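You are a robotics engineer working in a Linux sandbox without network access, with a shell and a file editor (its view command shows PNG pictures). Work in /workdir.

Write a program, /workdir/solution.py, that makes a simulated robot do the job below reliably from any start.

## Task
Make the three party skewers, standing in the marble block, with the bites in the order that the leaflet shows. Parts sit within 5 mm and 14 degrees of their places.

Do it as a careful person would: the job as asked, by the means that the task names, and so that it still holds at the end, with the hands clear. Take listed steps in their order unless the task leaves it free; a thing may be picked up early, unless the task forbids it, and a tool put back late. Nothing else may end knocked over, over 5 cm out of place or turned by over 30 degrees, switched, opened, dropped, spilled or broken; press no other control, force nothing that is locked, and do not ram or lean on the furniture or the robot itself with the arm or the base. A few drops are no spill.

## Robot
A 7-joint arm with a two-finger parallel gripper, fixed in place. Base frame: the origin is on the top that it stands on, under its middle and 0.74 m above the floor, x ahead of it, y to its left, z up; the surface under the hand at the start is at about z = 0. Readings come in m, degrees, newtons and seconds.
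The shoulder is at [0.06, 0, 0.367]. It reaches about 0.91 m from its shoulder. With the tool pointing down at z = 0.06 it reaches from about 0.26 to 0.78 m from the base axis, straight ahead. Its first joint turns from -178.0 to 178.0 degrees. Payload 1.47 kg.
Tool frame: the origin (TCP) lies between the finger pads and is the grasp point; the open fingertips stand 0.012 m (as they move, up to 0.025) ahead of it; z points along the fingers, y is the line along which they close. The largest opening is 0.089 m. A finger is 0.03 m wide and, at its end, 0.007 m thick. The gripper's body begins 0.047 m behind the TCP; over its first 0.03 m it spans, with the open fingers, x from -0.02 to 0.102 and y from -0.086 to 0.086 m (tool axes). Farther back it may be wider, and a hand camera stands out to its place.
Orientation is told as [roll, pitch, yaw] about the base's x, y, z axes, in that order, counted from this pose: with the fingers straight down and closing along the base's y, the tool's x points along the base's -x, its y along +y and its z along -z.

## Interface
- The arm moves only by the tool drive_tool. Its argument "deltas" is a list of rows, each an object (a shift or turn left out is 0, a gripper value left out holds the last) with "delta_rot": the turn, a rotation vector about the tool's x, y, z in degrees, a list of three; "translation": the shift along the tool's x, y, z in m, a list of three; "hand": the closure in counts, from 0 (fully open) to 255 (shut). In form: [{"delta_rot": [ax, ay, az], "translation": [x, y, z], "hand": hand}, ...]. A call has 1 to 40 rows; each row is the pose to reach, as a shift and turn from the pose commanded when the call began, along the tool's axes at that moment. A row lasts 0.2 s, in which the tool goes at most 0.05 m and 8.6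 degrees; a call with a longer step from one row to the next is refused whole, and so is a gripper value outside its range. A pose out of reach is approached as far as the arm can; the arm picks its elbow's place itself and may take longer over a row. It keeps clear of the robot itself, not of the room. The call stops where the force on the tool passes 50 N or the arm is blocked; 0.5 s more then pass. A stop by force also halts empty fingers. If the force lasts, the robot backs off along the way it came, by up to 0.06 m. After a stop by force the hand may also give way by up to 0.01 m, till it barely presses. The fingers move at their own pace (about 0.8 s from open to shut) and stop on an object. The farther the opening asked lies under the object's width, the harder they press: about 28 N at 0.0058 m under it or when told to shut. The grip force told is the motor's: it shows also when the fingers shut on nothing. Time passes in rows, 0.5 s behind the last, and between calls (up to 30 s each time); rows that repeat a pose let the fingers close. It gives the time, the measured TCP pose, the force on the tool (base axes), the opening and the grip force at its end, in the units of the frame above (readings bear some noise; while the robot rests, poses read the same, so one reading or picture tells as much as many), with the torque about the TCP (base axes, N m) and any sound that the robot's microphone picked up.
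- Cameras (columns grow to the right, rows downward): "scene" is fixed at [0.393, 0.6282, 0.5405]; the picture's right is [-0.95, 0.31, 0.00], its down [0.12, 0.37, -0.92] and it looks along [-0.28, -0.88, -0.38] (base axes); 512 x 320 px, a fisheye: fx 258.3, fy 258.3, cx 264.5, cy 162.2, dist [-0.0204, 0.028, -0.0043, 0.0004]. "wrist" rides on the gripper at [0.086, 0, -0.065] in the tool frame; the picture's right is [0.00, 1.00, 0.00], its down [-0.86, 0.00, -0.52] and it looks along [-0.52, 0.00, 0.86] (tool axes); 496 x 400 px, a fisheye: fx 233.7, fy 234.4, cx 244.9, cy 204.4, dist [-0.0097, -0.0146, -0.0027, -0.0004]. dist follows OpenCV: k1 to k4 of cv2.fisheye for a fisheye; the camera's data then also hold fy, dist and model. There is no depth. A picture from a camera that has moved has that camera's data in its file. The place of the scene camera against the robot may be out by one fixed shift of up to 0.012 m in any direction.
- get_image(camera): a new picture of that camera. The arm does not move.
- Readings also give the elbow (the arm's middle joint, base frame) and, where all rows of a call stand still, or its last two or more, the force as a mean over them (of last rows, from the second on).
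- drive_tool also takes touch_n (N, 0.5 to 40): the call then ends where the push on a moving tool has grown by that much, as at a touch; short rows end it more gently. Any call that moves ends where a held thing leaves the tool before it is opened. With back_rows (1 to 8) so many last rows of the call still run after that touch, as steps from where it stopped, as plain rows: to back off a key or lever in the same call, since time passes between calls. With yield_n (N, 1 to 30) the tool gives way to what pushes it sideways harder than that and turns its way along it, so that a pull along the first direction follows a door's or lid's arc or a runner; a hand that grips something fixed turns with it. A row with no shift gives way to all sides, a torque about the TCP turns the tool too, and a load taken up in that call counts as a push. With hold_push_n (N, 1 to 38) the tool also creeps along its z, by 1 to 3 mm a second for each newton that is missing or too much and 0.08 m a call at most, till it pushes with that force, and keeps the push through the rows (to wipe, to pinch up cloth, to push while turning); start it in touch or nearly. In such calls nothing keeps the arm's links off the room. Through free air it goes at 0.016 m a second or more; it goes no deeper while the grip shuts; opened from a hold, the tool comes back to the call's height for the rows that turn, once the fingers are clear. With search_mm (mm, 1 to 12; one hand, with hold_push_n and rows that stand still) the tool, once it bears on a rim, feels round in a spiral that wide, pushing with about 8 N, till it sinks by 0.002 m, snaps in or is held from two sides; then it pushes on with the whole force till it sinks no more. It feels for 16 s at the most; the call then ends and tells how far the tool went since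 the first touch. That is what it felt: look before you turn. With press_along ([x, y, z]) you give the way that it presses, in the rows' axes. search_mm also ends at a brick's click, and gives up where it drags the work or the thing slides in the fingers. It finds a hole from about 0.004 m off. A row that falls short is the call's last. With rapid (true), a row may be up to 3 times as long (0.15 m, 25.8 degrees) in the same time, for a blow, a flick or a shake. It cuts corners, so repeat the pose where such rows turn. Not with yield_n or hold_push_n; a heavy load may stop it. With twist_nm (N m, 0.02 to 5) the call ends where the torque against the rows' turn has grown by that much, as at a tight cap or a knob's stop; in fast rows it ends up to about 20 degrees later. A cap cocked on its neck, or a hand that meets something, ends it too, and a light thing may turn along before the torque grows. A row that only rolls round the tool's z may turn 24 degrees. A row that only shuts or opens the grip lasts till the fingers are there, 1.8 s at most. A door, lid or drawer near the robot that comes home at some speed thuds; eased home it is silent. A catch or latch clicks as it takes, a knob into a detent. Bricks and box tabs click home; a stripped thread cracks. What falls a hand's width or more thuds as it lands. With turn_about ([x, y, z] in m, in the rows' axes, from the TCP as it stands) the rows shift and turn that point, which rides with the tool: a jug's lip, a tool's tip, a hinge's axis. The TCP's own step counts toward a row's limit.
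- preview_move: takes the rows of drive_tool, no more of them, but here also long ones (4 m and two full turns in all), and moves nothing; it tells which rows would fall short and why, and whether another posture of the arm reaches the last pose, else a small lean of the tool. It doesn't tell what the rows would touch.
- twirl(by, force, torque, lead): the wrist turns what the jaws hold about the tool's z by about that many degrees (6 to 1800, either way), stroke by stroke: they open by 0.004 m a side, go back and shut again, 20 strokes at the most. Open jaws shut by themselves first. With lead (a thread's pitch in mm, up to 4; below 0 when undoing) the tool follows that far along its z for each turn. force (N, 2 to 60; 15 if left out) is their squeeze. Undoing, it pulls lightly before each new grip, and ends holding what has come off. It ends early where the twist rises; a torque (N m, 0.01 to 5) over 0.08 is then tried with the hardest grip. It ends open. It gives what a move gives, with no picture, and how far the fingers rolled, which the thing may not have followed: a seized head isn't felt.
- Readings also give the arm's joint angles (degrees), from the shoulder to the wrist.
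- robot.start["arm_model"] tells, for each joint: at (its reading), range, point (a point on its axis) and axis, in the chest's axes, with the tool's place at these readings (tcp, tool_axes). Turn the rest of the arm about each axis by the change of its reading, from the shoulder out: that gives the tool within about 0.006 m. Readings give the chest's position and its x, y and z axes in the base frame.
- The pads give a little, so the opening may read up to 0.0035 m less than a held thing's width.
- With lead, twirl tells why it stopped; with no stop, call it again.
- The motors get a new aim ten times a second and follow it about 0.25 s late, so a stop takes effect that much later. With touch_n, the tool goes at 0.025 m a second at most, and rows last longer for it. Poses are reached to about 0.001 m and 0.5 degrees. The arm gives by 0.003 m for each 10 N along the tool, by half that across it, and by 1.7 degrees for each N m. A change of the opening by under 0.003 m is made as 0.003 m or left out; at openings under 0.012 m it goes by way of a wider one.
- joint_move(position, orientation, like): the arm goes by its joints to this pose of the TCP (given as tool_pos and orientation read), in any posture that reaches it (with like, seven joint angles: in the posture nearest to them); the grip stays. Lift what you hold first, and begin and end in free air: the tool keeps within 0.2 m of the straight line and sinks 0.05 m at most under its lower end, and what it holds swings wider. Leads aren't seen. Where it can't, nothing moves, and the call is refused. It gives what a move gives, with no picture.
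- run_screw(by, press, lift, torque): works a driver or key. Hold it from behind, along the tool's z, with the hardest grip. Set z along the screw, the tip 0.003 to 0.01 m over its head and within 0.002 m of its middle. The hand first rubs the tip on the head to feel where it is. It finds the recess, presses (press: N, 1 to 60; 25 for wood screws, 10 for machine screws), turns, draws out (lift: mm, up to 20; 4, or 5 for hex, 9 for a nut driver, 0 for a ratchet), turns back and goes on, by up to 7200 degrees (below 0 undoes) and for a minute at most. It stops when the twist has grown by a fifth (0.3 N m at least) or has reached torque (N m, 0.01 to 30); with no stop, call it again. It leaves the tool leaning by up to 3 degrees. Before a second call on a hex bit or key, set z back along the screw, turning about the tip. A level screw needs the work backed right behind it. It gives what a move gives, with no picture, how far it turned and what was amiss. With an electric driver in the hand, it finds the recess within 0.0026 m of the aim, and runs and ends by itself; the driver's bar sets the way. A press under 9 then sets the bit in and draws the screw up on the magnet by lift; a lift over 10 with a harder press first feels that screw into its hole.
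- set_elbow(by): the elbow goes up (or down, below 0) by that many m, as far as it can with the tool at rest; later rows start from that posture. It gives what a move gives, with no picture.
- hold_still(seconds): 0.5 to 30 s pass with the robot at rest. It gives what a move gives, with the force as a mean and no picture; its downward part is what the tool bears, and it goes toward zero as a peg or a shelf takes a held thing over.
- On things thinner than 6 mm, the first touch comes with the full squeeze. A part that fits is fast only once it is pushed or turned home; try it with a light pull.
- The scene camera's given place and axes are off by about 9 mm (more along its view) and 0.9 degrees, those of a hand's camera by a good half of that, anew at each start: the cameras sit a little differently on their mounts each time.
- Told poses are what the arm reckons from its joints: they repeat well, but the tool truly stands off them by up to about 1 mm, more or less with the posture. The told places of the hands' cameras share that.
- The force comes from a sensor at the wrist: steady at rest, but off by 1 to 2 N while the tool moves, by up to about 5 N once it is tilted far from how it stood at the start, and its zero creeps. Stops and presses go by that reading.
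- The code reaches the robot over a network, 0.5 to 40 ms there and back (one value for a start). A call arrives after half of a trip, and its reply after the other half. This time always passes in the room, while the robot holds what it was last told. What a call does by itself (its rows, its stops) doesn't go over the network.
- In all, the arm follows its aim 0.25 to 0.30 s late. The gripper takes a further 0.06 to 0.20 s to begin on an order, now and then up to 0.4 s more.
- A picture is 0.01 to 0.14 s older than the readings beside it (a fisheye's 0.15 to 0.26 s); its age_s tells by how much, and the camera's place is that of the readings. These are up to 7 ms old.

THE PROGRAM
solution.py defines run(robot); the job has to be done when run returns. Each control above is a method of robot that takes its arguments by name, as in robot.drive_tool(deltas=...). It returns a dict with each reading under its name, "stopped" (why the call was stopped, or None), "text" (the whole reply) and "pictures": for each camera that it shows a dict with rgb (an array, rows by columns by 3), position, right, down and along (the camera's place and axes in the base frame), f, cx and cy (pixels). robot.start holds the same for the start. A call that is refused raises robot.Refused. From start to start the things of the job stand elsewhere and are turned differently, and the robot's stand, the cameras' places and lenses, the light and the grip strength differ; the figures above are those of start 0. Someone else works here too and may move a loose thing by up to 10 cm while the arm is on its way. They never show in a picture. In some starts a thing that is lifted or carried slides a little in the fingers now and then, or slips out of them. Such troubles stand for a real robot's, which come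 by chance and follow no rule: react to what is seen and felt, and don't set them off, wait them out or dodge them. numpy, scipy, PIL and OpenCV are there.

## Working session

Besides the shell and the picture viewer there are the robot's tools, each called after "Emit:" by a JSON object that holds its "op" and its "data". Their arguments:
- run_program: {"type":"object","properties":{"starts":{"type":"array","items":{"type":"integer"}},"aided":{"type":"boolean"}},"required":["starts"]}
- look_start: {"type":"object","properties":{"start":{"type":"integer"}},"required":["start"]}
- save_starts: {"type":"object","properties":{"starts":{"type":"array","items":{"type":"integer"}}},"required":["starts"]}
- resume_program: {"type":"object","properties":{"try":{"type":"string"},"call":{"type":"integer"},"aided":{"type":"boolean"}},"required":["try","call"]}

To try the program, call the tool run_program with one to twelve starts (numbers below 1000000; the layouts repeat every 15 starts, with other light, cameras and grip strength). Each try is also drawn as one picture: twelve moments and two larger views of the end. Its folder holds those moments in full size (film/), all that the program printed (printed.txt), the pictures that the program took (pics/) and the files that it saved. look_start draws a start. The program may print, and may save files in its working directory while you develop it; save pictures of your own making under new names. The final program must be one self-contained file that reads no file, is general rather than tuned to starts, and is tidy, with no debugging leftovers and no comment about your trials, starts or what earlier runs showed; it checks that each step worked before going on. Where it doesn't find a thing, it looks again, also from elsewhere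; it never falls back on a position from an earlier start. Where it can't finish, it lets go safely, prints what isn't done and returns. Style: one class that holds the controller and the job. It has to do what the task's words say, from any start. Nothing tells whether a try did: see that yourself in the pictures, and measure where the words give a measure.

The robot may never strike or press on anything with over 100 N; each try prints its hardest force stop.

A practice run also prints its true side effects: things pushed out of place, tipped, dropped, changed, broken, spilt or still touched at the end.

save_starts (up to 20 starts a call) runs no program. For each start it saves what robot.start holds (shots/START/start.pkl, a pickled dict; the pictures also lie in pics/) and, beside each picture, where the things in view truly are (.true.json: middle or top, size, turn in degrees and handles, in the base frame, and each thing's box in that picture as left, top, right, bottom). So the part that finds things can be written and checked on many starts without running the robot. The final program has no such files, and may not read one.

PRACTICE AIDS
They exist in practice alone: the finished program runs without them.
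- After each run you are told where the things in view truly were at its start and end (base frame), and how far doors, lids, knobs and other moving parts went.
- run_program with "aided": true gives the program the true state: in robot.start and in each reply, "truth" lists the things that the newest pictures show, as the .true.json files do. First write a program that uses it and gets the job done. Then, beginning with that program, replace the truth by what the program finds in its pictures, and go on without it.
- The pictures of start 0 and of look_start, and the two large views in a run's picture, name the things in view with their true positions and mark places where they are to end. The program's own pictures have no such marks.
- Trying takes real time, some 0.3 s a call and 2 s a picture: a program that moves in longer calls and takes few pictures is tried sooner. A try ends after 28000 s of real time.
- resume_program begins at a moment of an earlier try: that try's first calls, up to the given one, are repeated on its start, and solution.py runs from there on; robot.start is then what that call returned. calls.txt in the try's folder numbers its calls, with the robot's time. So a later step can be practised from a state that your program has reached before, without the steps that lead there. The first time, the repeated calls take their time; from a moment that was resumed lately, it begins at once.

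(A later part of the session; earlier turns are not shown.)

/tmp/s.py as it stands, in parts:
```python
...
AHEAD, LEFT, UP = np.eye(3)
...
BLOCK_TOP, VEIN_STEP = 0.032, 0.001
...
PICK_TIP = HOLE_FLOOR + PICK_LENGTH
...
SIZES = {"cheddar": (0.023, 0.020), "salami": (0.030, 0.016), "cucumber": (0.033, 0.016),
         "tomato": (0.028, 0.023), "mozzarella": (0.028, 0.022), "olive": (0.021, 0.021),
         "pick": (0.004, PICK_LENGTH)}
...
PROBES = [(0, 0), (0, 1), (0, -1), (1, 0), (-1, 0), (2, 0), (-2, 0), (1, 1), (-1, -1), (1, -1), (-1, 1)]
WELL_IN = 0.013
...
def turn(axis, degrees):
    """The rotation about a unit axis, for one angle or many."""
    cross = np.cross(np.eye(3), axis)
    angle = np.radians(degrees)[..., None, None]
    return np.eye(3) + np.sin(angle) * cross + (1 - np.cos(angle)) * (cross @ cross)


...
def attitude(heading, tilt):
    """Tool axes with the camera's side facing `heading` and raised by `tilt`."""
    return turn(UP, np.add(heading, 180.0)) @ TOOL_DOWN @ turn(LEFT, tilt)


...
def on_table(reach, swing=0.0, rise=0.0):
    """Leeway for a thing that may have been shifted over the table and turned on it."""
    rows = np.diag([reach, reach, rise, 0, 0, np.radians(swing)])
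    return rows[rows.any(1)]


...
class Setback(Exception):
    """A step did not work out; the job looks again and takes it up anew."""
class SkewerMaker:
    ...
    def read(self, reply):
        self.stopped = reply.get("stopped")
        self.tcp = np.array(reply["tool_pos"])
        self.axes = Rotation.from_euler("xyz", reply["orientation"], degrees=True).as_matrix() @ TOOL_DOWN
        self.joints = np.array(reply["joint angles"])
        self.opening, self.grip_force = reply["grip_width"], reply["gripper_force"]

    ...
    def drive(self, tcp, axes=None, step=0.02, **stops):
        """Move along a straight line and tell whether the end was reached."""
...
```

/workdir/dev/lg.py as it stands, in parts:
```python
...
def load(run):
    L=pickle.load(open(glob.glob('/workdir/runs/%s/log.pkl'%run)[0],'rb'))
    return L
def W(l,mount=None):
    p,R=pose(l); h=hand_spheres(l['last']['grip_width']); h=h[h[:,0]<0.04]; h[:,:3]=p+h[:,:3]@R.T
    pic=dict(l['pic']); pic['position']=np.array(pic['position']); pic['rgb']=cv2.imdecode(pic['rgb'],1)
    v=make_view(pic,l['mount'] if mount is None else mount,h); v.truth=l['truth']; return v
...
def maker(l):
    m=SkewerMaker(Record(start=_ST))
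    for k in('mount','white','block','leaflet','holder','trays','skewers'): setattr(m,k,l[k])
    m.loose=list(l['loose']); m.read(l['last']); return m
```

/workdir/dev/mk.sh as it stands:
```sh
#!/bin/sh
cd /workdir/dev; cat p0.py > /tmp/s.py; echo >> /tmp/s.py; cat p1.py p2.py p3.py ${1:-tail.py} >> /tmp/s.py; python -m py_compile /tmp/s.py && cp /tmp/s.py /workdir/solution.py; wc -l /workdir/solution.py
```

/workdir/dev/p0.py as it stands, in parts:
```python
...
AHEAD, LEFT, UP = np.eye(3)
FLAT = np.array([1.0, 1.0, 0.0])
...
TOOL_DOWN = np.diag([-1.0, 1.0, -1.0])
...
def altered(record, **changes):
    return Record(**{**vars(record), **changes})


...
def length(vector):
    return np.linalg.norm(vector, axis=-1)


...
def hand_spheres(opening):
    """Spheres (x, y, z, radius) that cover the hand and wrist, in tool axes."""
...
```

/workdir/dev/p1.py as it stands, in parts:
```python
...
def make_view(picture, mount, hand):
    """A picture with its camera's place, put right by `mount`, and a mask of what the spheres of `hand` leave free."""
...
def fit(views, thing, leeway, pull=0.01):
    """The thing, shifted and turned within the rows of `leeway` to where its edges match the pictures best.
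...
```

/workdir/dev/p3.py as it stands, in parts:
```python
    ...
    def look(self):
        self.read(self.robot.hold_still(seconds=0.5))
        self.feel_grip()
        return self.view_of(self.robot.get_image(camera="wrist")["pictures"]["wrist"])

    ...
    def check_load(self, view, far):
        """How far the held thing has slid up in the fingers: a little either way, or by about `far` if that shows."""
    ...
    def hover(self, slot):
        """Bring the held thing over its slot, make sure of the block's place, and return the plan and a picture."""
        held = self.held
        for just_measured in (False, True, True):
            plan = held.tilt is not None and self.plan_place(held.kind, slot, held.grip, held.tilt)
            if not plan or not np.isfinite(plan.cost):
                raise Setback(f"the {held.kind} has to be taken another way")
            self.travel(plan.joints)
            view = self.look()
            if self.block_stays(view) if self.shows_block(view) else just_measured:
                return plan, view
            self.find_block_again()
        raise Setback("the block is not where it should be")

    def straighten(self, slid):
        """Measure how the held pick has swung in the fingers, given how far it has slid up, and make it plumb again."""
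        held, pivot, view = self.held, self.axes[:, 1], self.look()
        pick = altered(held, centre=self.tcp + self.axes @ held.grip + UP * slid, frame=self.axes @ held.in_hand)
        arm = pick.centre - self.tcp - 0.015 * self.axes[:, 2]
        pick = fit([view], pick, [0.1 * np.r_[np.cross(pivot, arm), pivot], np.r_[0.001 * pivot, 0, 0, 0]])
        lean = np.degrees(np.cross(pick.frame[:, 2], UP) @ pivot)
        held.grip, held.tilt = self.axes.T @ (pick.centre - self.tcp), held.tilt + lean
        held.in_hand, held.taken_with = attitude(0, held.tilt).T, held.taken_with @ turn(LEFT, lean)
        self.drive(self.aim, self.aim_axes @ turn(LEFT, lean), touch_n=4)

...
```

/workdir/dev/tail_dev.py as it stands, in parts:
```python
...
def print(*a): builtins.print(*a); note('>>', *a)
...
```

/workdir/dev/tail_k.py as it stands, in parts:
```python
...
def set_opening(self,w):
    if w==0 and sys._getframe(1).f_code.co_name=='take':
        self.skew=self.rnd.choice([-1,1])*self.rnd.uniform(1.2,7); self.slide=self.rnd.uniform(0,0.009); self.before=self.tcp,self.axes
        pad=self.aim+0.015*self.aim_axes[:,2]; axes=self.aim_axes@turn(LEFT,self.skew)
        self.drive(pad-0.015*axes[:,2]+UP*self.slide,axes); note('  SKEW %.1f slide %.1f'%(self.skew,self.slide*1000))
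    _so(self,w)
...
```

```bash
cd /workdir; cp dev/final_063.py solution.py; r=$(ls runs | tail -1 | cut -c1-3); for d in runs/${r}_start*; do echo == $d; grep "SKEW\|SWING\|feel\|Setback\|Error" $d/out.txt | sed 's/  */ /g; s/array//g'; done
```

```text
== runs/069_start600
 SKEW 4.3 slide 3.7
 SWING slid -6.0 lean 4.4 tilt 4.4 grip [-3.9 0.3 60.8] true (4, ([-5.1, -0.2, 60.5]))
 feel pick depth 24.0 calls 8
 SKEW 4.2 slide 7.1
 SWING slid -9.2 lean 4.1 tilt 4.1 grip [-3.7 0.2 64.1] true (4, ([-5.2, 0.3, 63.7]))
 feel pick depth 23.8 calls 8
 SKEW -6.4 slide 3.7
 feel pick depth 17.9 calls 2
>> Setback: the pick is not on its seat
 SKEW 4.6 slide 9.0
 SWING slid 5.0 lean 2.9 tilt 92.9 grip [-1.2 -0.3 15.2] true (5, ([-5.9, 0.3, 22.3]))
 SWING slid -4.2 lean 6.2 tilt 99.0 grip [-5.5 -0.3 14.4] true (2, ([-5.9, -0.1, 22.4]))
 SWING slid 0.9 lean 0.8 tilt 99.8 grip [-4.5 -0.2 14.5] true (4, ([-5.4, -0.3, 22.7]))
 SWING slid 0.1 lean 1.2 tilt 101.1 grip [-4.4 -0.5 14.4] true (5, ([-5.8, -0.7, 21.9]))
 SWING slid 0.5 lean 0.7 tilt 101.8 grip [-4. -0.2 14.5] true (6, ([-5.8, 0.1, 22.5]))
 SWING slid -0.1 lean -1.9 tilt 99.9 grip [-4.1 -0.6 14.6] true (6, ([-5.2, -0.2, 22.4]))
 SWING slid -0.0 lean 3.6 tilt 103.5 grip [-4. -0.6 14.4] true (4, ([-5.2, -0.5, 22.1]))
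 SWING slid 0.7 lean 1.8 tilt 105.2 grip [-3.4 -0.4 14.4] true (8, ([-5.4, -0.3, 23.1]))
 SWING slid -3.0 lean -3.2 tilt 102.1 grip [-6.4 -0.5 14. ] true (10, ([-5.1, -0.4, 22.6]))
 SWING slid 2.7 lean 2.2 tilt 104.2 grip [-3.7 -0.4 14.4] true (6, ([-5.1, 0.1, 22.5]))
 SWING slid 0.5 lean -1.6 tilt 102.6 grip [-3.3 -0.3 14.6] true (8, ([-5.2, 0.2, 22.2]))
 SWING slid -0.3 lean -3.2 tilt 99.3 grip [-3.6 -0.4 14.8] true (7, ([-4.9, -0.4, 22.3]))
 feel pick depth None calls 72
>> Setback: the pick does not go in
 SKEW -1.7 slide 0.5
 feel pick depth 22.4 calls 2
== runs/069_start601
 SKEW 6.9 slide 6.6
 SWING slid -5.9 lean 6.8 tilt 16.8 grip [-14.3 -0.9 61.3] true (7, ([-14.4, 0.2, 61.9]))
 feel pick depth 23.9 calls 8
 SKEW -3.6 slide 8.2
 SWING slid -9.5 lean -4.0 tilt 6.0 grip [-5.1 -0.8 63.9] true (4, ([-4.8, -0. , 64.5]))
 SWING slid 0.3 lean -0.7 tilt 5.3 grip [-4.4 -0.6 63.7] true (1, ([-4.6, 0.3, 64.1]))
 SWING slid 0.2 lean -0.8 tilt 4.5 grip [-3.7 -0.6 63.5] true (1, ([-3.4, 0.5, 63.7]))
 SWING slid -0.4 lean -0.2 tilt 4.3 grip [-3.6 -1. 63.9] true (0, ([-3. , 0.9, 64.1]))
 SWING slid 0.3 lean -0.5 tilt 3.8 grip [-3.3 -0.8 63.6] true (1, ([-2.5, 0.2, 64. ]))
 feel pick depth 24.4 calls 32
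 SKEW -4.0 slide 4.2
 SWING slid 5.0 lean -2.5 tilt 7.5 grip [-5.9 -1. 62.9] true (4, ([-5.8, 0. , 60.8]))
 feel pick depth 26.1 calls 8
== runs/069_start602
 SKEW -3.3 slide 6.7
 SWING slid 5.0 lean -2.6 tilt -2.6 grip [ 3.1 0.1 65.1] true (4, ([ 3.2, 0.2, 63.2]))
 feel pick depth 25.6 calls 8
 SKEW -3.1 slide 7.8
 SWING slid 5.0 lean -3.0 tilt -3.0 grip [ 3. 0.2 64.6] true (3, ([ 2.8, -0.2, 64.6]))
 feel pick depth 24.4 calls 8
 SKEW 2.1 slide 6.5
 SWING slid -7.7 lean 1.7 tilt 1.7 grip [-1.2 -0.2 63.8] true (2, ([-0.5, 0.1, 63.5]))
 feel pick depth 24.2 calls 8
== runs/069_start603
 SKEW 3.9 slide 4.3
 SWING slid -6.4 lean 4.1 tilt 4.1 grip [-3.1 -0.3 61.2] true (4, ([-3.1, -0.4, 61.3]))
 feel pick depth 24.2 calls 8
 SKEW 6.4 slide 0.7
 SWING slid -1.6 lean 7.3 tilt 7.3 grip [-5.2 -0.1 56.5] true (7, ([-5. , -0.6, 56.7]))
 feel pick depth 24.1 calls 8
 SKEW 6.0 slide 5.8
 SWING slid -6.3 lean 5.8 tilt 5.8 grip [-3.7 -0. 62. ] true (5, ([-5.2, 0.8, 61.8]))
 feel pick depth 24.0 calls 8
== runs/069_start604
 SKEW 1.6 slide 8.0
 feel pick depth 19.5 calls 2
 SKEW 5.5 slide 4.8
 SWING slid -14.6 lean -1.7 tilt -1.7 grip [ 2.4 -0.5 81.7] true (8, ([-7.7, -0.6, 82.2]))
 SWING slid 0.8 lean -1.5 tilt -3.2 grip [ 3.9 -0.7 80.8] true (10, ([-8.5, -1.1, 82. ]))
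 SWING slid 0.9 lean 1.1 tilt -2.1 grip [ 2.8 -0.6 80. ] true (12, ([-8.5, -0.6, 81.6]))
 SWING slid -0.4 lean 2.8 tilt 0.7 grip [-0.4 -0.4 80.5] true (11, ([-9.5, -0.1, 80.8]))
 SWING slid -0.2 lean 3.6 tilt 4.3 grip [-4.6 -0.6 80.7] true (9, ([-10.3, -0.5, 81.3]))
 SWING slid -0.5 lean 5.5 tilt 9.8 grip [-10.7 -0.2 80.8] true (6, ([-10.8, -0.4, 81.4]))
 SWING slid 0.1 lean 0.8 tilt 10.5 grip [-11.5 -0.1 80.5] true (1, ([-10.8, 0.2, 80.6]))
 SWING slid 0.2 lean 0.2 tilt 10.7 grip [-11.5 -0. 80.3] true (1, ([-11.6, -0.7, 80.8]))
 SWING slid -0.0 lean 0.1 tilt 10.8 grip [-11.6 -0.3 80.4] true (1, ([-11.7, -0.8, 80.2]))
 SWING slid -0.1 lean 0.5 tilt 11.3 grip [-12.2 -0.2 80.3] true (1, ([-12. , -0.1, 80.3]))
 feel pick depth 24.2 calls 62
 SKEW -3.5 slide 7.0
 SWING slid 5.0 lean -2.9 tilt -2.9 grip [ 2.3 -0.1 68.9] true (4, ([ 2.8, -0.3, 63.9]))
 SWING slid 5.0 lean -1.7 tilt -4.6 grip [ 3.5 0. 63.9] true (1, ([ 2.9, 0.4, 63.4]))
 feel pick depth 24.2 calls 14
== runs/069_start606
 SKEW 3.0 slide 2.3
 SWING slid -3.9 lean 3.8 tilt 3.8 grip [-3. 0.3 59.3] true (3, ([-3.4, -0.1, 58.8]))
 feel pick depth 24.2 calls 8
 SKEW 2.1 slide 8.1
 SWING slid -6.4 lean 2.7 tilt 2.7 grip [-2.8 -0.5 66.5] true (2, ([-3. , 0.1, 66.1]))
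 feel pick depth 23.9 calls 8
 SKEW -2.5 slide 6.4
 SWING slid 4.2 lean -1.7 tilt -1.7 grip [ 1.7 -0.6 62.9] true (2, ([ 1.8, 0.1, 63.3]))
 feel pick depth 24.1 calls 8
```

```bash
cd /workdir/dev; cat lg.py; cat > t_hang.py <<'E'
import sys,glob,pickle,time
exec(open('p0.py').read()+'\n'+open('p1.py').read())
np.set_printoptions(precision=1,suppress=True,linewidth=200)
def cases(pats):
    for pat in pats:
        for d in sorted(glob.glob(f'../runs/{pat}*')):
            try: log=pickle.load(open(d+'/log.pkl','rb'))
            except Exception: continue
            for k,e in enumerate(log):
                h=e['held']
                if not(h and h.kind=='pick' and e['tag'] in('hover','straighten') and e['truth'] and hasattr(h,'in_hand')): continue
                L=e['last']; tcp=np.array(L['tool_pos']); axes=Rotation.from_euler('xyz',L['orientation'],degrees=True).as_matrix()@TOOL_DOWN
                T=[t for t in e['truth'] if t['name']=='party pick']; t=min(T,key=lambda t:length((t['centre']-tcp)*FLAT),default=None)
                if t is None or length(t['centre']-tcp)>0.1: continue
                pic=dict(e['pic']); pic['rgb']=cv2.imdecode(pic['rgb'],1)
                s=hand_spheres(L['grip_width']); s=s[s[:,0]<0.04]
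                v=make_view(pic,e['mount'],np.c_[tcp+s[:,:3]@axes.T,s[:,3]])
                yield d[8:],k,e['tag'],v,tcp,axes,h,t
def hang(view,tcp,axes,h,slids,reach,pull=0.02):
    pivot=axes[:,1]; G=[]
    for slid in slids:
        p=altered(h,centre=tcp+axes@h.grip+UP*slid,frame=axes@h.in_hand)
        for sw,part in ((0.2,1),(0.03,0.2)):
            arm=p.centre-tcp-0.015*axes[:,2]
            lee=[sw*np.r_[np.cross(pivot,arm),pivot],np.r_[0.001*pivot,0,0,0],np.r_[part*reach*p.frame[:,2],0,0,0],np.r_[part*SIDE*np.cross(pivot,p.frame[:,2]),0,0,0]]
            p=fit([view],p,lee,pull)
        G.append(p)
    return max(G,key=lambda p:p.support)
SIDE=float(sys.argv[2]); PULL=float(sys.argv[3]); E=[]
for d,k,tag,v,tcp,axes,h,t in cases(sys.argv[1].split(',')):
    side=np.cross(axes[:,1],UP); c=np.array(t['centre'])
    if tag=='hover': p=hang(v,tcp,axes,h,(-0.009,),0.018,PULL)
    else: p=hang(v,tcp,axes,h,(c[2]-(tcp+axes@h.grip)[2],),0.001,PULL)
    lean=np.degrees(np.cross(p.frame[:,2],UP)@axes[:,1]); err=1000*np.array([side,axes[:,1],UP])@(p.centre-c)
    E.append((tag=='hover',abs(lean)-t['tilt'],*err))
    if len(sys.argv)>4 or abs(E[-1][1])>1.6 or abs(err).max()>3: print(d,k,tag,'tilt',round(h.tilt),'sup %.2f lean %.1f true %d'%(p.support,lean,t['tilt']),'err',err,'true slid %.1f'%(1000*(c-tcp-axes@h.grip)[2]))
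E=np.array(E)
for f in (1,0):
    if (E[:,0]==f).any(): print('hover' if f else 'touch',(E[:,0]==f).sum(),'rms',np.sqrt((E[E[:,0]==f,1:]**2).mean(0)),'mean',E[E[:,0]==f,1:].mean(0))
E
python t_hang.py 069 0.004 0.02 v
```

```text
from vv import *
import glob
def load(run):
    L=pickle.load(open(glob.glob('/workdir/runs/%s/log.pkl'%run)[0],'rb'))
    return L
def W(l,mount=None):
    p,R=pose(l); h=hand_spheres(l['last']['grip_width']); h=h[h[:,0]<0.04]; h[:,:3]=p+h[:,:3]@R.T
    pic=dict(l['pic']); pic['position']=np.array(pic['position']); pic['rgb']=cv2.imdecode(pic['rgb'],1)
    v=make_view(pic,l['mount'] if mount is None else mount,h); v.truth=l['truth']; return v
exec(open('/workdir/dev/p2.py').read()+open('/workdir/dev/p3.py').read())
_ST=pickle.load(open('/workdir/shots/0/start.pkl','rb'))
def maker(l):
    m=SkewerMaker(Record(start=_ST))
    for k in('mount','white','block','leaflet','holder','trays','skewers'): setattr(m,k,l[k])
    m.loose=list(l['loose']); m.read(l['last']); return m
069_start600 15 hover tilt 0 sup 0.49 lean 4.4 true 4 err [-1.   0.6 -2.1] true slid -4.0
069_start600 16 straighten tilt 0 sup 0.39 lean 4.6 true 4 err [-1.5  0.5 -0.2] true slid -5.6
069_start600 22 hover tilt 0 sup 0.46 lean 4.4 true 4 err [-0.2  0.3 -3.4] true slid -6.9
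069_start600 23 straighten tilt 0 sup 0.40 lean 4.4 true 4 err [-1.6 -0.1 -0.3] true slid -8.7
069_start600 29 hover tilt 10 sup 0.41 lean -4.4 true 4 err [ 0.9  0.9 -5.3] true slid -2.0
069_start600 49 hover tilt 90 sup 0.48 lean 9.0 true 4 err [ 10.8  -1.9 -12.5] true slid 2.2
069_start600 53 hover tilt 90 sup 0.40 lean 13.9 true 4 err [12.  -0.7 -2.7] true slid 2.2
069_start600 54 straighten tilt 90 sup 0.46 lean 6.5 true 5 err [ 6.6 -0.7  0. ] true slid 0.6
069_start600 55 straighten tilt 93 sup 0.46 lean 8.1 true 2 err [7.2 0.  0.3] true slid -4.2
069_start600 56 straighten tilt 99 sup 0.46 lean 12.6 true 4 err [13.2 -0.1 -0.4] true slid 1.5
069_start600 57 straighten tilt 100 sup 0.47 lean 4.1 true 5 err [5.6 0.  0.3] true slid 0.2
069_start600 58 straighten tilt 101 sup 0.42 lean 12.7 true 6 err [12.9 -0.5 -0.5] true slid 0.3
069_start600 59 straighten tilt 102 sup 0.43 lean -2.8 true 6 err [ 8.  -0.2 -0.3] true slid 0.4
069_start600 60 straighten tilt 100 sup 0.42 lean 6.6 true 4 err [ 5.8 -0.2  0.5] true slid 0.3
069_start600 61 straighten tilt 103 sup 0.45 lean -0.9 true 8 err [ 8.5 -0.1  0.1] true slid 0.9
069_start600 62 straighten tilt 105 sup 0.45 lean -0.9 true 10 err [ 8.2 -0.2 -0.1] true slid 0.5
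069_start600 63 straighten tilt 102 sup 0.47 lean 2.6 true 6 err [ 7.3 -0.6 -0. ] true slid 3.1
069_start600 64 straighten tilt 104 sup 0.47 lean 3.7 true 8 err [ 5.9 -0.7  0.1] true slid 0.7
069_start600 65 straighten tilt 103 sup 0.46 lean 1.2 true 7 err [7.2 0.  0.2] true slid 0.2
069_start600 80 hover tilt 54 sup 0.28 lean -6.6 true 1 err [ -3.1   0.2 -16.7] true slid 0.3
069_start601 15 hover tilt 10 sup 0.42 lean 5.2 true 7 err [-0.4 -1.5  3.9] true slid -5.8
069_start601 16 straighten tilt 10 sup 0.44 lean 6.5 true 7 err [ 0.2 -1.2  0.3] true slid -6.3
069_start601 22 hover tilt 10 sup 0.36 lean -3.3 true 4 err [ 0.5 -1.5 -0.5] true slid -7.8
069_start601 23 straighten tilt 10 sup 0.33 lean -3.4 true 4 err [ 0.3 -0.7  0.2] true slid -9.9
069_start601 24 straighten tilt 6 sup 0.39 lean -1.5 true 1 err [ 0.3 -1.1  0.1] true slid -0.1
069_start601 25 straighten tilt 5 sup 0.36 lean -0.7 true 1 err [ 0.4 -1.2  0.1] true slid 0.2
069_start601 26 straighten tilt 4 sup 0.43 lean -1.6 true 0 err [ 1.1 -1.9  0.1] true slid -0.3
069_start601 27 straighten tilt 4 sup 0.41 lean -2.0 true 1 err [ 1.3 -1.   0. ] true slid 0.2
069_start601 33 hover tilt 10 sup 0.39 lean -3.1 true 4 err [-0.5 -1.1 -0.3] true slid -4.0
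069_start601 34 straighten tilt 10 sup 0.41 lean -3.7 true 4 err [-0.2 -1.1 -0. ] true slid 7.2
069_start602 15 hover tilt 0 sup 0.46 lean -0.1 true 3 err [  3.2  -0.5 -10.2] true slid -6.5
069_start602 16 straighten tilt 0 sup 0.43 lean -3.4 true 4 err [-0.5 -0.1  0. ] true slid 7.0
069_start602 22 hover tilt 0 sup 0.44 lean 0.8 true 3 err [ 3.  -0.5 -9.9] true slid -7.5
069_start602 23 straighten tilt 0 sup 0.44 lean -2.7 true 3 err [-0.6  0.4  0.2] true slid 5.1
069_start602 29 hover tilt 0 sup 0.51 lean 2.7 true 2 err [ 3.9 -0.2 -6.9] true slid -7.7
069_start602 30 straighten tilt 0 sup 0.45 lean 2.2 true 2 err [ 0.5 -0.3 -0.2] true slid -7.5
069_start603 16 hover tilt 0 sup 0.55 lean 5.1 true 4 err [ 1.9 -0.5 -4.8] true slid -4.2
069_start603 17 straighten tilt 0 sup 0.55 lean 3.8 true 4 err [ 0.3  0.1 -0. ] true slid -6.4
069_start603 23 hover tilt 0 sup 0.50 lean 5.9 true 7 err [ 2.7  0.5 -2.4] true slid -0.1
069_start603 24 straighten tilt 0 sup 0.48 lean 5.6 true 7 err [1.5 0.5 0.2] true slid -1.7
069_start603 30 hover tilt 0 sup 0.54 lean 6.8 true 6 err [ 1.3 -0.4 -4.3] true slid -4.0
069_start603 31 straighten tilt 0 sup 0.56 lean 5.1 true 5 err [-0.8 -0.9 -0.2] true slid -6.1
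069_start604 15 hover tilt 0 sup 0.50 lean 3.0 true 2 err [ 1.3  0.5 -4.7] true slid -7.0
069_start604 21 hover tilt 0 sup 0.56 lean 4.5 true 6 err [-2.  -0.6  5.4] true slid -28.5
069_start604 22 straighten tilt 0 sup 0.54 lean 7.5 true 8 err [ 1.2  0.4 -0.1] true slid -15.2
069_start604 23 straighten tilt -2 sup 0.54 lean 10.4 true 10 err [ 0.   0.5 -0.2] true slid 0.0
069_start604 24 straighten tilt -3 sup 0.55 lean 12.2 true 12 err [ 0.4 -0.1 -0.2] true slid 0.0
069_start604 25 straighten tilt -2 sup 0.57 lean 10.5 true 11 err [ 0.7 -0.2 -0. ] true slid -0.4
069_start604 26 straighten tilt 1 sup 0.56 lean 9.1 true 9 err [ 0.2  0.1 -0.1] true slid -0.8
069_start604 27 straighten tilt 4 sup 0.54 lean 6.2 true 6 err [-0.1  0.2  0. ] true slid -1.0
069_start604 28 straighten tilt 10 sup 0.42 lean 0.8 true 1 err [ 0.6 -0.4  0.2] true slid 0.3
069_start604 29 straighten tilt 11 sup 0.42 lean 0.7 true 1 err [0.2 0.5 0.1] true slid -0.2
069_start604 30 straighten tilt 11 sup 0.44 lean 0.1 true 1 err [-0.1  0.3 -0.1] true slid 0.3
069_start604 31 straighten tilt 11 sup 0.42 lean -0.0 true 1 err [ 0.4 -0.1  0.1] true slid 0.1
069_start604 37 hover tilt 0 sup 0.47 lean -2.3 true 3 err [ 2.3  0.2 -6. ] true slid -6.9
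069_start604 38 straighten tilt 0 sup 0.47 lean -4.9 true 4 err [-0.5  0.1  0.1] true slid 10.1
069_start604 39 straighten tilt -3 sup 0.45 lean -2.0 true 1 err [-0.7 -0.5 -0.2] true slid 5.5
069_start606 15 hover tilt 0 sup 0.47 lean 2.4 true 3 err [ 0.2  0.2 -0.4] true slid -2.0
069_start606 16 straighten tilt 0 sup 0.44 lean 2.7 true 3 err [-0.4  0.1  0. ] true slid -3.2
069_start606 22 hover tilt 0 sup 0.47 lean 1.1 true 2 err [-1.5 -0.9  4.2] true slid -9.7
069_start606 23 straighten tilt 0 sup 0.41 lean 3.0 true 2 err [-0.7 -0.2 -0.2] true slid -6.2
069_start606 29 hover tilt 0 sup 0.46 lean -1.3 true 2 err [ 0.2  0.  -1.3] true slid -5.6
069_start606 30 straighten tilt 0 sup 0.41 lean -2.9 true 2 err [-0.5 -0.3 -0.3] true slid 4.0
hover 21 rms [2.9 4.  0.8 6.6] mean [ 0.5  1.7 -0.3 -3.9]
touch 42 rms [3.  4.5 0.6 0.2] mean [-0.2  2.3 -0.3 -0. ]
```

```bash
cd /workdir/dev; sed -i 's/^    side=np.cross(axes\[:,1\],UP); c=/    if h.tilt>80 or tag=="hover": continue\n&/; s/E.append((tag==.hover.,abs(lean)-t\[.tilt.\],\*err))/E.append((tag=="hover",abs(lean)-t["tilt"],*err,err[0]+1.22*(abs(lean)-t["tilt"])*np.sign(lean)*SG))/; s/^SIDE=/SG=1; SIDE=/' t_hang.py; for a in "0.0001 0.01" "0.0001 0.02" "0.002 0.02" "0.004 0.02"; do echo $a; python t_hang.py 069 $a | tail -4; done
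cat > t_cl.py <<'E'
from lg import *
import sys
for pat in sys.argv[1:]:
  out=[]
  for d in sorted(glob.glob(f'/workdir/runs/{pat}*')):
    try: L=load(d.split('/')[-1])
    except Exception: continue
    for l in L:
        if l['tag']=='hover' and l['held'].kind=='pick':
            m=maker(l); m.held=l['held']; out.append(round(1000*m.check_load(W(l),-0.018),1))
  print(pat,[float(o) for o in out])
E
python t_cl.py 062 064 069 053
```

```text
0.0001 0.01
069_start604 39 straighten tilt -3 sup 0.43 lean -2.8 true 1 err [-1.7 -0.5 -0.3] true slid 5.5
touch 30 rms [0.5 0.7 0.7 0.3 1. ] mean [-0.  -0.1 -0.2 -0.1 -0.2]
0.0001 0.02
touch 30 rms [0.4 0.7 0.7 0.2 0.7] mean [-0.1 -0.1 -0.2 -0.1 -0.1]
0.002 0.02
069_start604 39 straighten tilt -3 sup 0.43 lean -3.1 true 1 err [-1.6 -0.4  0.1] true slid 5.5
touch 30 rms [0.6 0.7 0.7 0.2 1. ] mean [-0.1 -0.  -0.2 -0.  -0.1]
0.004 0.02
touch 30 rms [0.7 0.7 0.7 0.2 0.8] mean [ 0.   0.  -0.3 -0.  -0.1]
062 [1.5, 0.4, 2.1, -0.2, -1.6, -1.3, 0.2, -1.0, 0.7, -2.4, 0.8, -0.8, 1.4, 1.1, 1.7, -1.6, -27.5, 0.4]
064 [-0.4, 0.6, -0.2, 0.3, -3.7, 1.4]
069 [7.3, 1.9, -19.6, 1.7, 1.7, 9.3, 0.0, 2.2, -10.9, -13.2, -13.1, 0.5, 5.7, 13.0, 11.8, -2.8, -10.5, -16.7, 6.5, -3.2, -10.1]
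053 [0.7, 0.2, -0.4, 2.0, -0.9, 1.8, 1.6, -1.4, -1.3, -1.1]
```

```bash
cd /workdir/dev; python - <<'E'
s=open('p3.py').read()
a=s.index('    def straighten(self'); b=s.index('        view = self.look()\n        pushed_back')
new='''    def lower(self, spot, entry, low, pace, room=0.008):
        """Lower the load over a spot till it touches, and tell how far it passed the height `entry`.

        It goes slowly from `room` over that height, and is lifted off again unless it went well in.
        """
        over = spot - self.aim_axes @ self.held.grip
        self.drive(over + UP * (entry + room), touch_n=6)
        self.drive(over + UP * low, step=pace, touch_n=3)
        depth = entry - (self.tcp - over)[2]
        if depth <= WELL_IN:
            self.drive(over + UP * (entry + 0.008 - min(depth, 0)))
        return depth

    def straighten(self, depth):
        """Measure how the held pick hangs, given the depth at which it has touched the block, and make it plumb."""
        held, pivot, view = self.held, self.axes[:, 1], self.look()
        centre = self.tcp + self.axes @ held.grip + UP * min(depth, 0.002)
        pick = altered(held, centre=centre, frame=self.axes @ held.in_hand)
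        for swing, shift in ((0.2, 0.001), (0.03, 0.0005)):
            arm = pick.centre - self.tcp - 0.015 * self.axes[:, 2]
            leeway = swing * np.r_[np.cross(pivot, arm), pivot], shift * np.r_[pivot, 0, 0, 0]
            pick = fit([view], pick, leeway, pull=0.02)
        lean = np.degrees(np.cross(pick.frame[:, 2], UP) @ pivot)
        held.grip, held.tilt = self.axes.T @ (pick.centre - self.tcp), held.tilt + lean
        held.in_hand, held.taken_with = attitude(0, held.tilt).T, held.taken_with @ turn(LEFT, lean)
        self.drive(self.aim, self.aim_axes @ turn(LEFT, lean), touch_n=4)

    def feel_way_in(self, place, spacing, *stroke):
        """Lower the load at spots round a place till it goes well in, and tell how far.

        A miss swings a leaning pick farther in the fingers, so it is straightened before the next spot.
        """
        kind = self.held.kind
        ways = np.array([np.cross(self.aim_axes[:, 1], UP), self.aim_axes[:, 1]]) * spacing
        for probe in PROBES[:1] * (kind == "pick") + PROBES:
            depth = self.lower(place + probe @ ways, *stroke)
            if depth > WELL_IN:
                return depth
            if kind == "pick":
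                self.straighten(depth)
        raise Setback(f"the {kind} does not go in")

    def place(self, slot):
        """Stand the held pick in its hole or thread the held bite, and let go.

        A pick that seems to have slid in the fingers is first touched down beside the hole, to tell by how much.
        """
        held, kind = self.held, self.held.kind
        plan, view = self.hover(slot)
        place, half = self.hole(slot), SIZES[kind][1] / 2
        if kind == "pick":
            hole = fit([view], Record(kind="hole", centre=place, frame=np.eye(3)), on_table(0.004), pull=0.02)
            place = (place + hole.centre) / 2 if hole.support > 0.45 else place
            stroke = BLOCK_TOP + half, plan.low - 0.005, 0.002
            if abs(self.check_load(view, -0.018)) > 0.003:
                self.straighten(self.lower(place + 0.013 * plan.axes[:, 1], *stroke, room=0.036))
            depth = self.feel_way_in(place, 0.002, *stroke)
        else:
            held.grip = held.grip + plan.axes.T @ UP * min(self.check_load(view, 0), 0.002)
            depth = self.feel_way_in(place, 0.0026, PICK_TIP + half, plan.low, 0.005)
'''
open('p3.py','w').write(s[:a]+new+s[b:])
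t=open('tail_k.py').read()
t=t.replace("self.slide=self.rnd.uniform(0,0.009);","self.slide=self.rnd.choice([0.004,0.009,0.024])*self.rnd.random()*(self.aim[2]>0.1);").replace("self.rnd.uniform(1.2,7)","self.rnd.uniform(0.8,self.rnd.choice([3,8]))")
open('tail_k.py','w').write(t)
E
./mk.sh tail_k.py; awk 'length>120{print FILENAME": "FNR}' p3.py
```

```text
1838 /workdir/solution.py
```

Emit:
{"op": "run_program", "data": {"starts": [600,601,604,605,608,612], "aided": true}}

```text
start 600: the program ran to its end; ended at 191 s after 140 calls; force stops 0; side effects: none; picture: runs/070_start600/film.png
truly, at the start (base frame, m): marble block middle [0.284, 0.358, 0.016], turned -101.0 degrees; party pick middle [0.389, 0.677, 0.074], turned -88.0 degrees; cucumber chunk middle [0.221, 0.612, 0.012], turned -88.0 degrees; mozzarella pearl middle [0.25, 0.082, 0.015], turned -89.0 degrees; pierced tomato middle [0.251, 0.016, 0.016], turned -89.0 degrees; queen olive middle [0.249, 0.148, 0.015], turned -89.0 degrees; party pick middle [0.391, 0.617, 0.074], turned -88.0 degrees; salami chunk middle [0.223, 0.546, 0.012], turned -88.0 degrees; cheddar cube middle [0.219, 0.677, 0.014], turned -88.0 degrees; cucumber chunk middle [0.308, 0.548, 0.012], turned -88.0 degrees; pierced tomato middle [0.339, 0.149, 0.016], turned -89.0 degrees; party pick middle [0.393, 0.557, 0.074], turned -88.0 degrees; cheddar cube middle [0.306, 0.614, 0.014], turned -88.0 degrees; salami chunk middle [0.304, 0.68, 0.012], turned -88.0 degrees; mozzarella pearl middle [0.341, 0.017, 0.015], turned -89.0 degrees; queen olive middle [0.34, 0.083, 0.015], turned -89.0 degrees
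truly, at the end (base frame, m): marble block middle [0.284, 0.358, 0.016], turned -101.0 degrees; party pick middle [0.271, 0.289, 0.078], turned 6.0 degrees; cucumber chunk middle [0.221, 0.611, 0.012], turned -88.0 degrees; mozzarella pearl middle [0.25, 0.082, 0.015], turned -89.0 degrees; pierced tomato middle [0.251, 0.016, 0.016], turned -89.0 degrees; queen olive middle [0.249, 0.148, 0.015], turned -89.0 degrees; party pick middle [0.284, 0.358, 0.078], turned -45.0 degrees; salami chunk middle [0.223, 0.546, 0.012], turned -88.0 degrees; cheddar cube middle [0.219, 0.677, 0.014], turned -88.0 degrees; cucumber chunk middle [0.308, 0.548, 0.012], turned -88.0 degrees; pierced tomato middle [0.339, 0.149, 0.016], turned -89.0 degrees; party pick middle [0.297, 0.427, 0.078], turned -44.0 degrees; cheddar cube middle [0.306, 0.614, 0.014], turned -88.0 degrees; salami chunk middle [0.304, 0.68, 0.012], turned -88.0 degrees; mozzarella pearl middle [0.341, 0.017, 0.015], turned -89.0 degrees; queen olive middle [0.34, 0.083, 0.015], turned -89.0 degrees

start 601: the program ran to its end; ended at 194 s after 136 calls; force stops 0; side effects: none; picture: runs/070_start601/film.png
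truly, at the start (base frame, m): marble block middle [0.276, -0.136, 0.016], turned -106.0 degrees; party pick middle [0.369, 0.192, 0.074], turned -85.0 degrees; cucumber chunk middle [0.204, 0.119, 0.012], turned -85.0 degrees; mozzarella pearl middle [0.237, -0.424, 0.015], turned -93.0 degrees; pierced tomato middle [0.234, -0.49, 0.016], turned -93.0 degrees; queen olive middle [0.241, -0.358, 0.015], turned -93.0 degrees; party pick middle [0.374, 0.132, 0.074], turned -85.0 degrees; salami chunk middle [0.21, 0.053, 0.012], turned -85.0 degrees; cheddar cube middle [0.199, 0.184, 0.014], turned -85.0 degrees; cucumber chunk middle [0.294, 0.06, 0.012], turned -85.0 degrees; pierced tomato middle [0.331, -0.363, 0.016], turned -93.0 degrees; party pick middle [0.378, 0.072, 0.074], turned -85.0 degrees; cheddar cube middle [0.289, 0.125, 0.014], turned -85.0 degrees; salami chunk middle [0.284, 0.191, 0.012], turned -85.0 degrees; mozzarella pearl middle [0.323, -0.495, 0.015], turned -93.0 degrees; queen olive middle [0.327, -0.429, 0.015], turned -93.0 degrees
truly, at the end (base frame, m): marble block middle [0.276, -0.136, 0.016], turned -106.0 degrees; party pick middle [0.257, -0.203, 0.078], turned -145.0 degrees; cucumber chunk middle [0.204, 0.119, 0.012], turned -85.0 degrees; mozzarella pearl middle [0.237, -0.424, 0.015], turned -93.0 degrees; pierced tomato middle [0.234, -0.49, 0.016], turned -93.0 degrees; queen olive middle [0.241, -0.358, 0.015], turned -93.0 degrees; party pick middle [0.276, -0.135, 0.078], turned -160.0 degrees; salami chunk middle [0.21, 0.053, 0.012], turned -85.0 degrees; cheddar cube middle [0.199, 0.184, 0.014], turned -85.0 degrees; cucumber chunk middle [0.294, 0.06, 0.012], turned -85.0 degrees; pierced tomato middle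 [0.331, -0.363, 0.016], turned -93.0 degrees; party pick middle [0.295, -0.068, 0.078], turned -144.0 degrees; cheddar cube middle [0.289, 0.125, 0.014], turned -85.0 degrees; salami chunk middle [0.284, 0.191, 0.012], turned -85.0 degrees; queen olive middle [0.327, -0.429, 0.015], turned -93.0 degrees; bite tray middle [0.282, -0.427, 0.006], turned -93.0 degrees

start 604: the program ran to its end; ended at 192 s after 138 calls; force stops 0; side effects: none; picture: runs/070_start604/film.png
truly, at the start (base frame, m): marble block middle [0.452, -0.052, 0.016], turned -73.0 degrees; party pick middle [0.296, 0.246, 0.074], turned -40.0 degrees; cucumber chunk middle [0.232, 0.077, 0.012], turned -40.0 degrees; mozzarella pearl middle [0.606, -0.273, 0.015], turned -40.0 degrees; pierced tomato middle [0.656, -0.316, 0.016], turned -40.0 degrees; queen olive middle [0.555, -0.231, 0.015], turned -40.0 degrees; party pick middle [0.342, 0.207, 0.074], turned -40.0 degrees; salami chunk middle [0.283, 0.035, 0.012], turned -40.0 degrees; cheddar cube middle [0.182, 0.12, 0.014], turned -40.0 degrees; cucumber chunk middle [0.337, 0.1, 0.012], turned -40.0 degrees; pierced tomato middle [0.614, -0.162, 0.016], turned -40.0 degrees; party pick middle [0.388, 0.169, 0.074], turned -40.0 degrees; cheddar cube middle [0.287, 0.142, 0.014], turned -40.0 degrees; salami chunk middle [0.236, 0.185, 0.012], turned -40.0 degrees; mozzarella pearl middle [0.714, -0.247, 0.015], turned -40.0 degrees; queen olive middle [0.664, -0.205, 0.015], turned -40.0 degrees
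truly, at the end (base frame, m): marble block middle [0.452, -0.052, 0.016], turned -73.0 degrees; party pick middle [0.472, -0.119, 0.078], turned -160.0 degrees; cucumber chunk middle [0.232, 0.077, 0.012], turned -40.0 degrees; mozzarella pearl middle [0.606, -0.273, 0.015], turned -40.0 degrees; pierced tomato middle [0.656, -0.316, 0.016], turned -40.0 degrees; queen olive middle [0.555, -0.231, 0.015], turned -40.0 degrees; party pick middle [0.452, -0.052, 0.078], turned -128.0 degrees; salami chunk middle [0.283, 0.035, 0.012], turned -40.0 degrees; cheddar cube middle [0.182, 0.12, 0.014], turned -40.0 degrees; cucumber chunk middle [0.337, 0.1, 0.012], turned -40.0 degrees; pierced tomato middle [0.614, -0.162, 0.016], turned -40.0 degrees; party pick middle [0.431, 0.015, 0.078], turned -21.0 degrees; cheddar cube middle [0.287, 0.142, 0.014], turned -40.0 degrees; salami chunk middle [0.236, 0.185, 0.012], turned -40.0 degrees; mozzarella pearl middle [0.714, -0.247, 0.015], turned -40.0 degrees; queen olive middle [0.664, -0.205, 0.015], turned -40.0 degrees

start 605: the program ran to its end; ended at 192 s after 140 calls; force stops 0; side effects: none; picture: runs/070_start605/film.png
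truly, at the start (base frame, m): marble block middle [0.471, -0.07, 0.016], turned -44.0 degrees; party pick middle [0.317, 0.216, 0.074], turned -41.0 degrees; cucumber chunk middle [0.249, 0.049, 0.012], turned -41.0 degrees; mozzarella pearl middle [0.636, -0.289, 0.015], turned -42.0 degrees; pierced tomato middle [0.685, -0.333, 0.016], turned -42.0 degrees; queen olive middle [0.587, -0.245, 0.015], turned -42.0 degrees; party pick middle [0.362, 0.177, 0.074], turned -41.0 degrees; salami chunk middle [0.298, 0.006, 0.012], turned -41.0 degrees; cheddar cube middle [0.2, 0.093, 0.014], turned -41.0 degrees; cucumber chunk middle [0.355, 0.069, 0.012], turned -41.0 degrees; pierced tomato middle [0.648, -0.178, 0.016], turned -42.0 degrees; party pick middle [0.407, 0.137, 0.074], turned -41.0 degrees; cheddar cube middle [0.305, 0.113, 0.014], turned -41.0 degrees; salami chunk middle [0.256, 0.157, 0.012], turned -41.0 degrees; mozzarella pearl middle [0.746, -0.266, 0.015], turned -42.0 degrees; queen olive middle [0.697, -0.222, 0.015], turned -42.0 degrees
truly, at the end (base frame, m): marble block middle [0.471, -0.07, 0.016], turned -44.0 degrees; party pick middle [0.521, -0.118, 0.078], turned -59.0 degrees; cucumber chunk middle [0.249, 0.049, 0.012], turned -41.0 degrees; mozzarella pearl middle [0.636, -0.289, 0.015], turned -42.0 degrees; pierced tomato middle [0.685, -0.333, 0.016], turned -42.0 degrees; queen olive middle [0.587, -0.245, 0.015], turned -42.0 degrees; party pick middle [0.471, -0.07, 0.078], turned -99.0 degrees; salami chunk middle [0.298, 0.006, 0.012], turned -41.0 degrees; cheddar cube middle [0.2, 0.093, 0.014], turned -41.0 degrees; cucumber chunk middle [0.355, 0.069, 0.012], turned -41.0 degrees; pierced tomato middle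 [0.648, -0.178, 0.016], turned -42.0 degrees; party pick middle [0.42, -0.021, 0.078], turned -100.0 degrees; cheddar cube middle [0.305, 0.113, 0.014], turned -41.0 degrees; salami chunk middle [0.256, 0.157, 0.012], turned -41.0 degrees; mozzarella pearl middle [0.746, -0.266, 0.015], turned -42.0 degrees; queen olive middle [0.697, -0.222, 0.015], turned -42.0 degrees

start 608: the program ran to its end; ended at 378 s after 288 calls; force stops 0; side effects: none; picture: runs/070_start608/film.png
truly, at the start (base frame, m): marble block middle [0.286, 0.146, 0.016], turned -114.0 degrees; party pick middle [0.362, 0.495, 0.074], turned -84.0 degrees; cucumber chunk middle [0.2, 0.416, 0.012], turned -84.0 degrees; mozzarella pearl middle [0.241, -0.127, 0.015], turned -85.0 degrees; pierced tomato middle [0.247, -0.193, 0.016], turned -85.0 degrees; queen olive middle [0.235, -0.061, 0.015], turned -85.0 degrees; party pick middle [0.368, 0.435, 0.074], turned -84.0 degrees; salami chunk middle [0.207, 0.351, 0.012], turned -84.0 degrees; cheddar cube middle [0.192, 0.482, 0.014], turned -84.0 degrees; cucumber chunk middle [0.291, 0.36, 0.012], turned -84.0 degrees; pierced tomato middle [0.325, -0.053, 0.016], turned -85.0 degrees; party pick middle [0.375, 0.376, 0.074], turned -84.0 degrees; cheddar cube middle [0.284, 0.426, 0.014], turned -84.0 degrees; salami chunk middle [0.277, 0.492, 0.012], turned -84.0 degrees; mozzarella pearl middle [0.336, -0.185, 0.015], turned -85.0 degrees; queen olive middle [0.331, -0.119, 0.015], turned -85.0 degrees
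truly, at the end (base frame, m): marble block middle [0.286, 0.146, 0.016], turned -114.0 degrees; party pick middle [0.257, 0.082, 0.078], turned 89.0 degrees; cucumber chunk middle [0.2, 0.416, 0.012], turned -84.0 degrees; mozzarella pearl middle [0.24, -0.126, 0.015], turned -85.0 degrees; pierced tomato middle [0.246, -0.192, 0.016], turned -85.0 degrees; queen olive middle [0.234, -0.061, 0.015], turned -85.0 degrees; party pick middle [0.285, 0.146, 0.078], turned -61.0 degrees; salami chunk middle [0.207, 0.351, 0.012], turned -84.0 degrees; cheddar cube middle [0.192, 0.482, 0.014], turned -84.0 degrees; cucumber chunk middle [0.291, 0.36, 0.012], turned -84.0 degrees; pierced tomato middle [0.324, -0.053, 0.016], turned -85.0 degrees; party pick middle [0.314, 0.21, 0.078], turned -61.0 degrees; cheddar cube middle [0.284, 0.426, 0.014], turned -84.0 degrees; salami chunk middle [0.277, 0.492, 0.012], turned -84.0 degrees; mozzarella pearl middle [0.336, -0.184, 0.015], turned -85.0 degrees; queen olive middle [0.33, -0.118, 0.015], turned -85.0 degrees
Setback: the pick does not go in

start 612: the program ran to its end; ended at 191 s after 142 calls; force stops 0; side effects: none; picture: runs/070_start612/film.png
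truly, at the start (base frame, m): marble block middle [0.279, -0.334, 0.016], turned -102.0 degrees; party pick middle [0.401, -0.035, 0.074], turned -90.0 degrees; cucumber chunk middle [0.231, -0.095, 0.012], turned -90.0 degrees; mozzarella pearl middle [0.243, -0.626, 0.015], turned -85.0 degrees; pierced tomato middle [0.249, -0.691, 0.016], turned -85.0 degrees; queen olive middle [0.237, -0.56, 0.015], turned -85.0 degrees; party pick middle [0.401, -0.095, 0.074], turned -90.0 degrees; salami chunk middle [0.231, -0.161, 0.012], turned -90.0 degrees; cheddar cube middle [0.231, -0.029, 0.014], turned -90.0 degrees; cucumber chunk middle [0.316, -0.161, 0.012], turned -90.0 degrees; pierced tomato middle [0.327, -0.552, 0.016], turned -85.0 degrees; party pick middle [0.401, -0.155, 0.074], turned -90.0 degrees; cheddar cube middle [0.316, -0.095, 0.014], turned -90.0 degrees; salami chunk middle [0.316, -0.029, 0.012], turned -90.0 degrees; mozzarella pearl middle [0.338, -0.684, 0.015], turned -85.0 degrees; queen olive middle [0.333, -0.618, 0.015], turned -85.0 degrees
truly, at the end (base frame, m): marble block middle [0.279, -0.334, 0.016], turned -102.0 degrees; party pick middle [0.264, -0.402, 0.078], turned -102.0 degrees; cucumber chunk middle [0.231, -0.095, 0.012], turned -90.0 degrees; mozzarella pearl middle [0.243, -0.626, 0.015], turned -85.0 degrees; pierced tomato middle [0.249, -0.691, 0.016], turned -85.0 degrees; queen olive middle [0.237, -0.56, 0.015], turned -85.0 degrees; party pick middle [0.279, -0.334, 0.078], turned -158.0 degrees; salami chunk middle [0.231, -0.161, 0.012], turned -90.0 degrees; cheddar cube middle [0.231, -0.029, 0.014], turned -90.0 degrees; cucumber chunk middle [0.316, -0.161, 0.012], turned -90.0 degrees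; pierced tomato middle [0.327, -0.552, 0.016], turned -85.0 degrees; party pick middle [0.294, -0.265, 0.078], turned -158.0 degrees; cheddar cube middle [0.316, -0.095, 0.014], turned -90.0 degrees; salami chunk middle [0.316, -0.029, 0.012], turned -90.0 degrees; mozzarella pearl middle [0.338, -0.684, 0.015], turned -85.0 degrees; queen olive middle [0.333, -0.618, 0.015], turned -85.0 degrees
```

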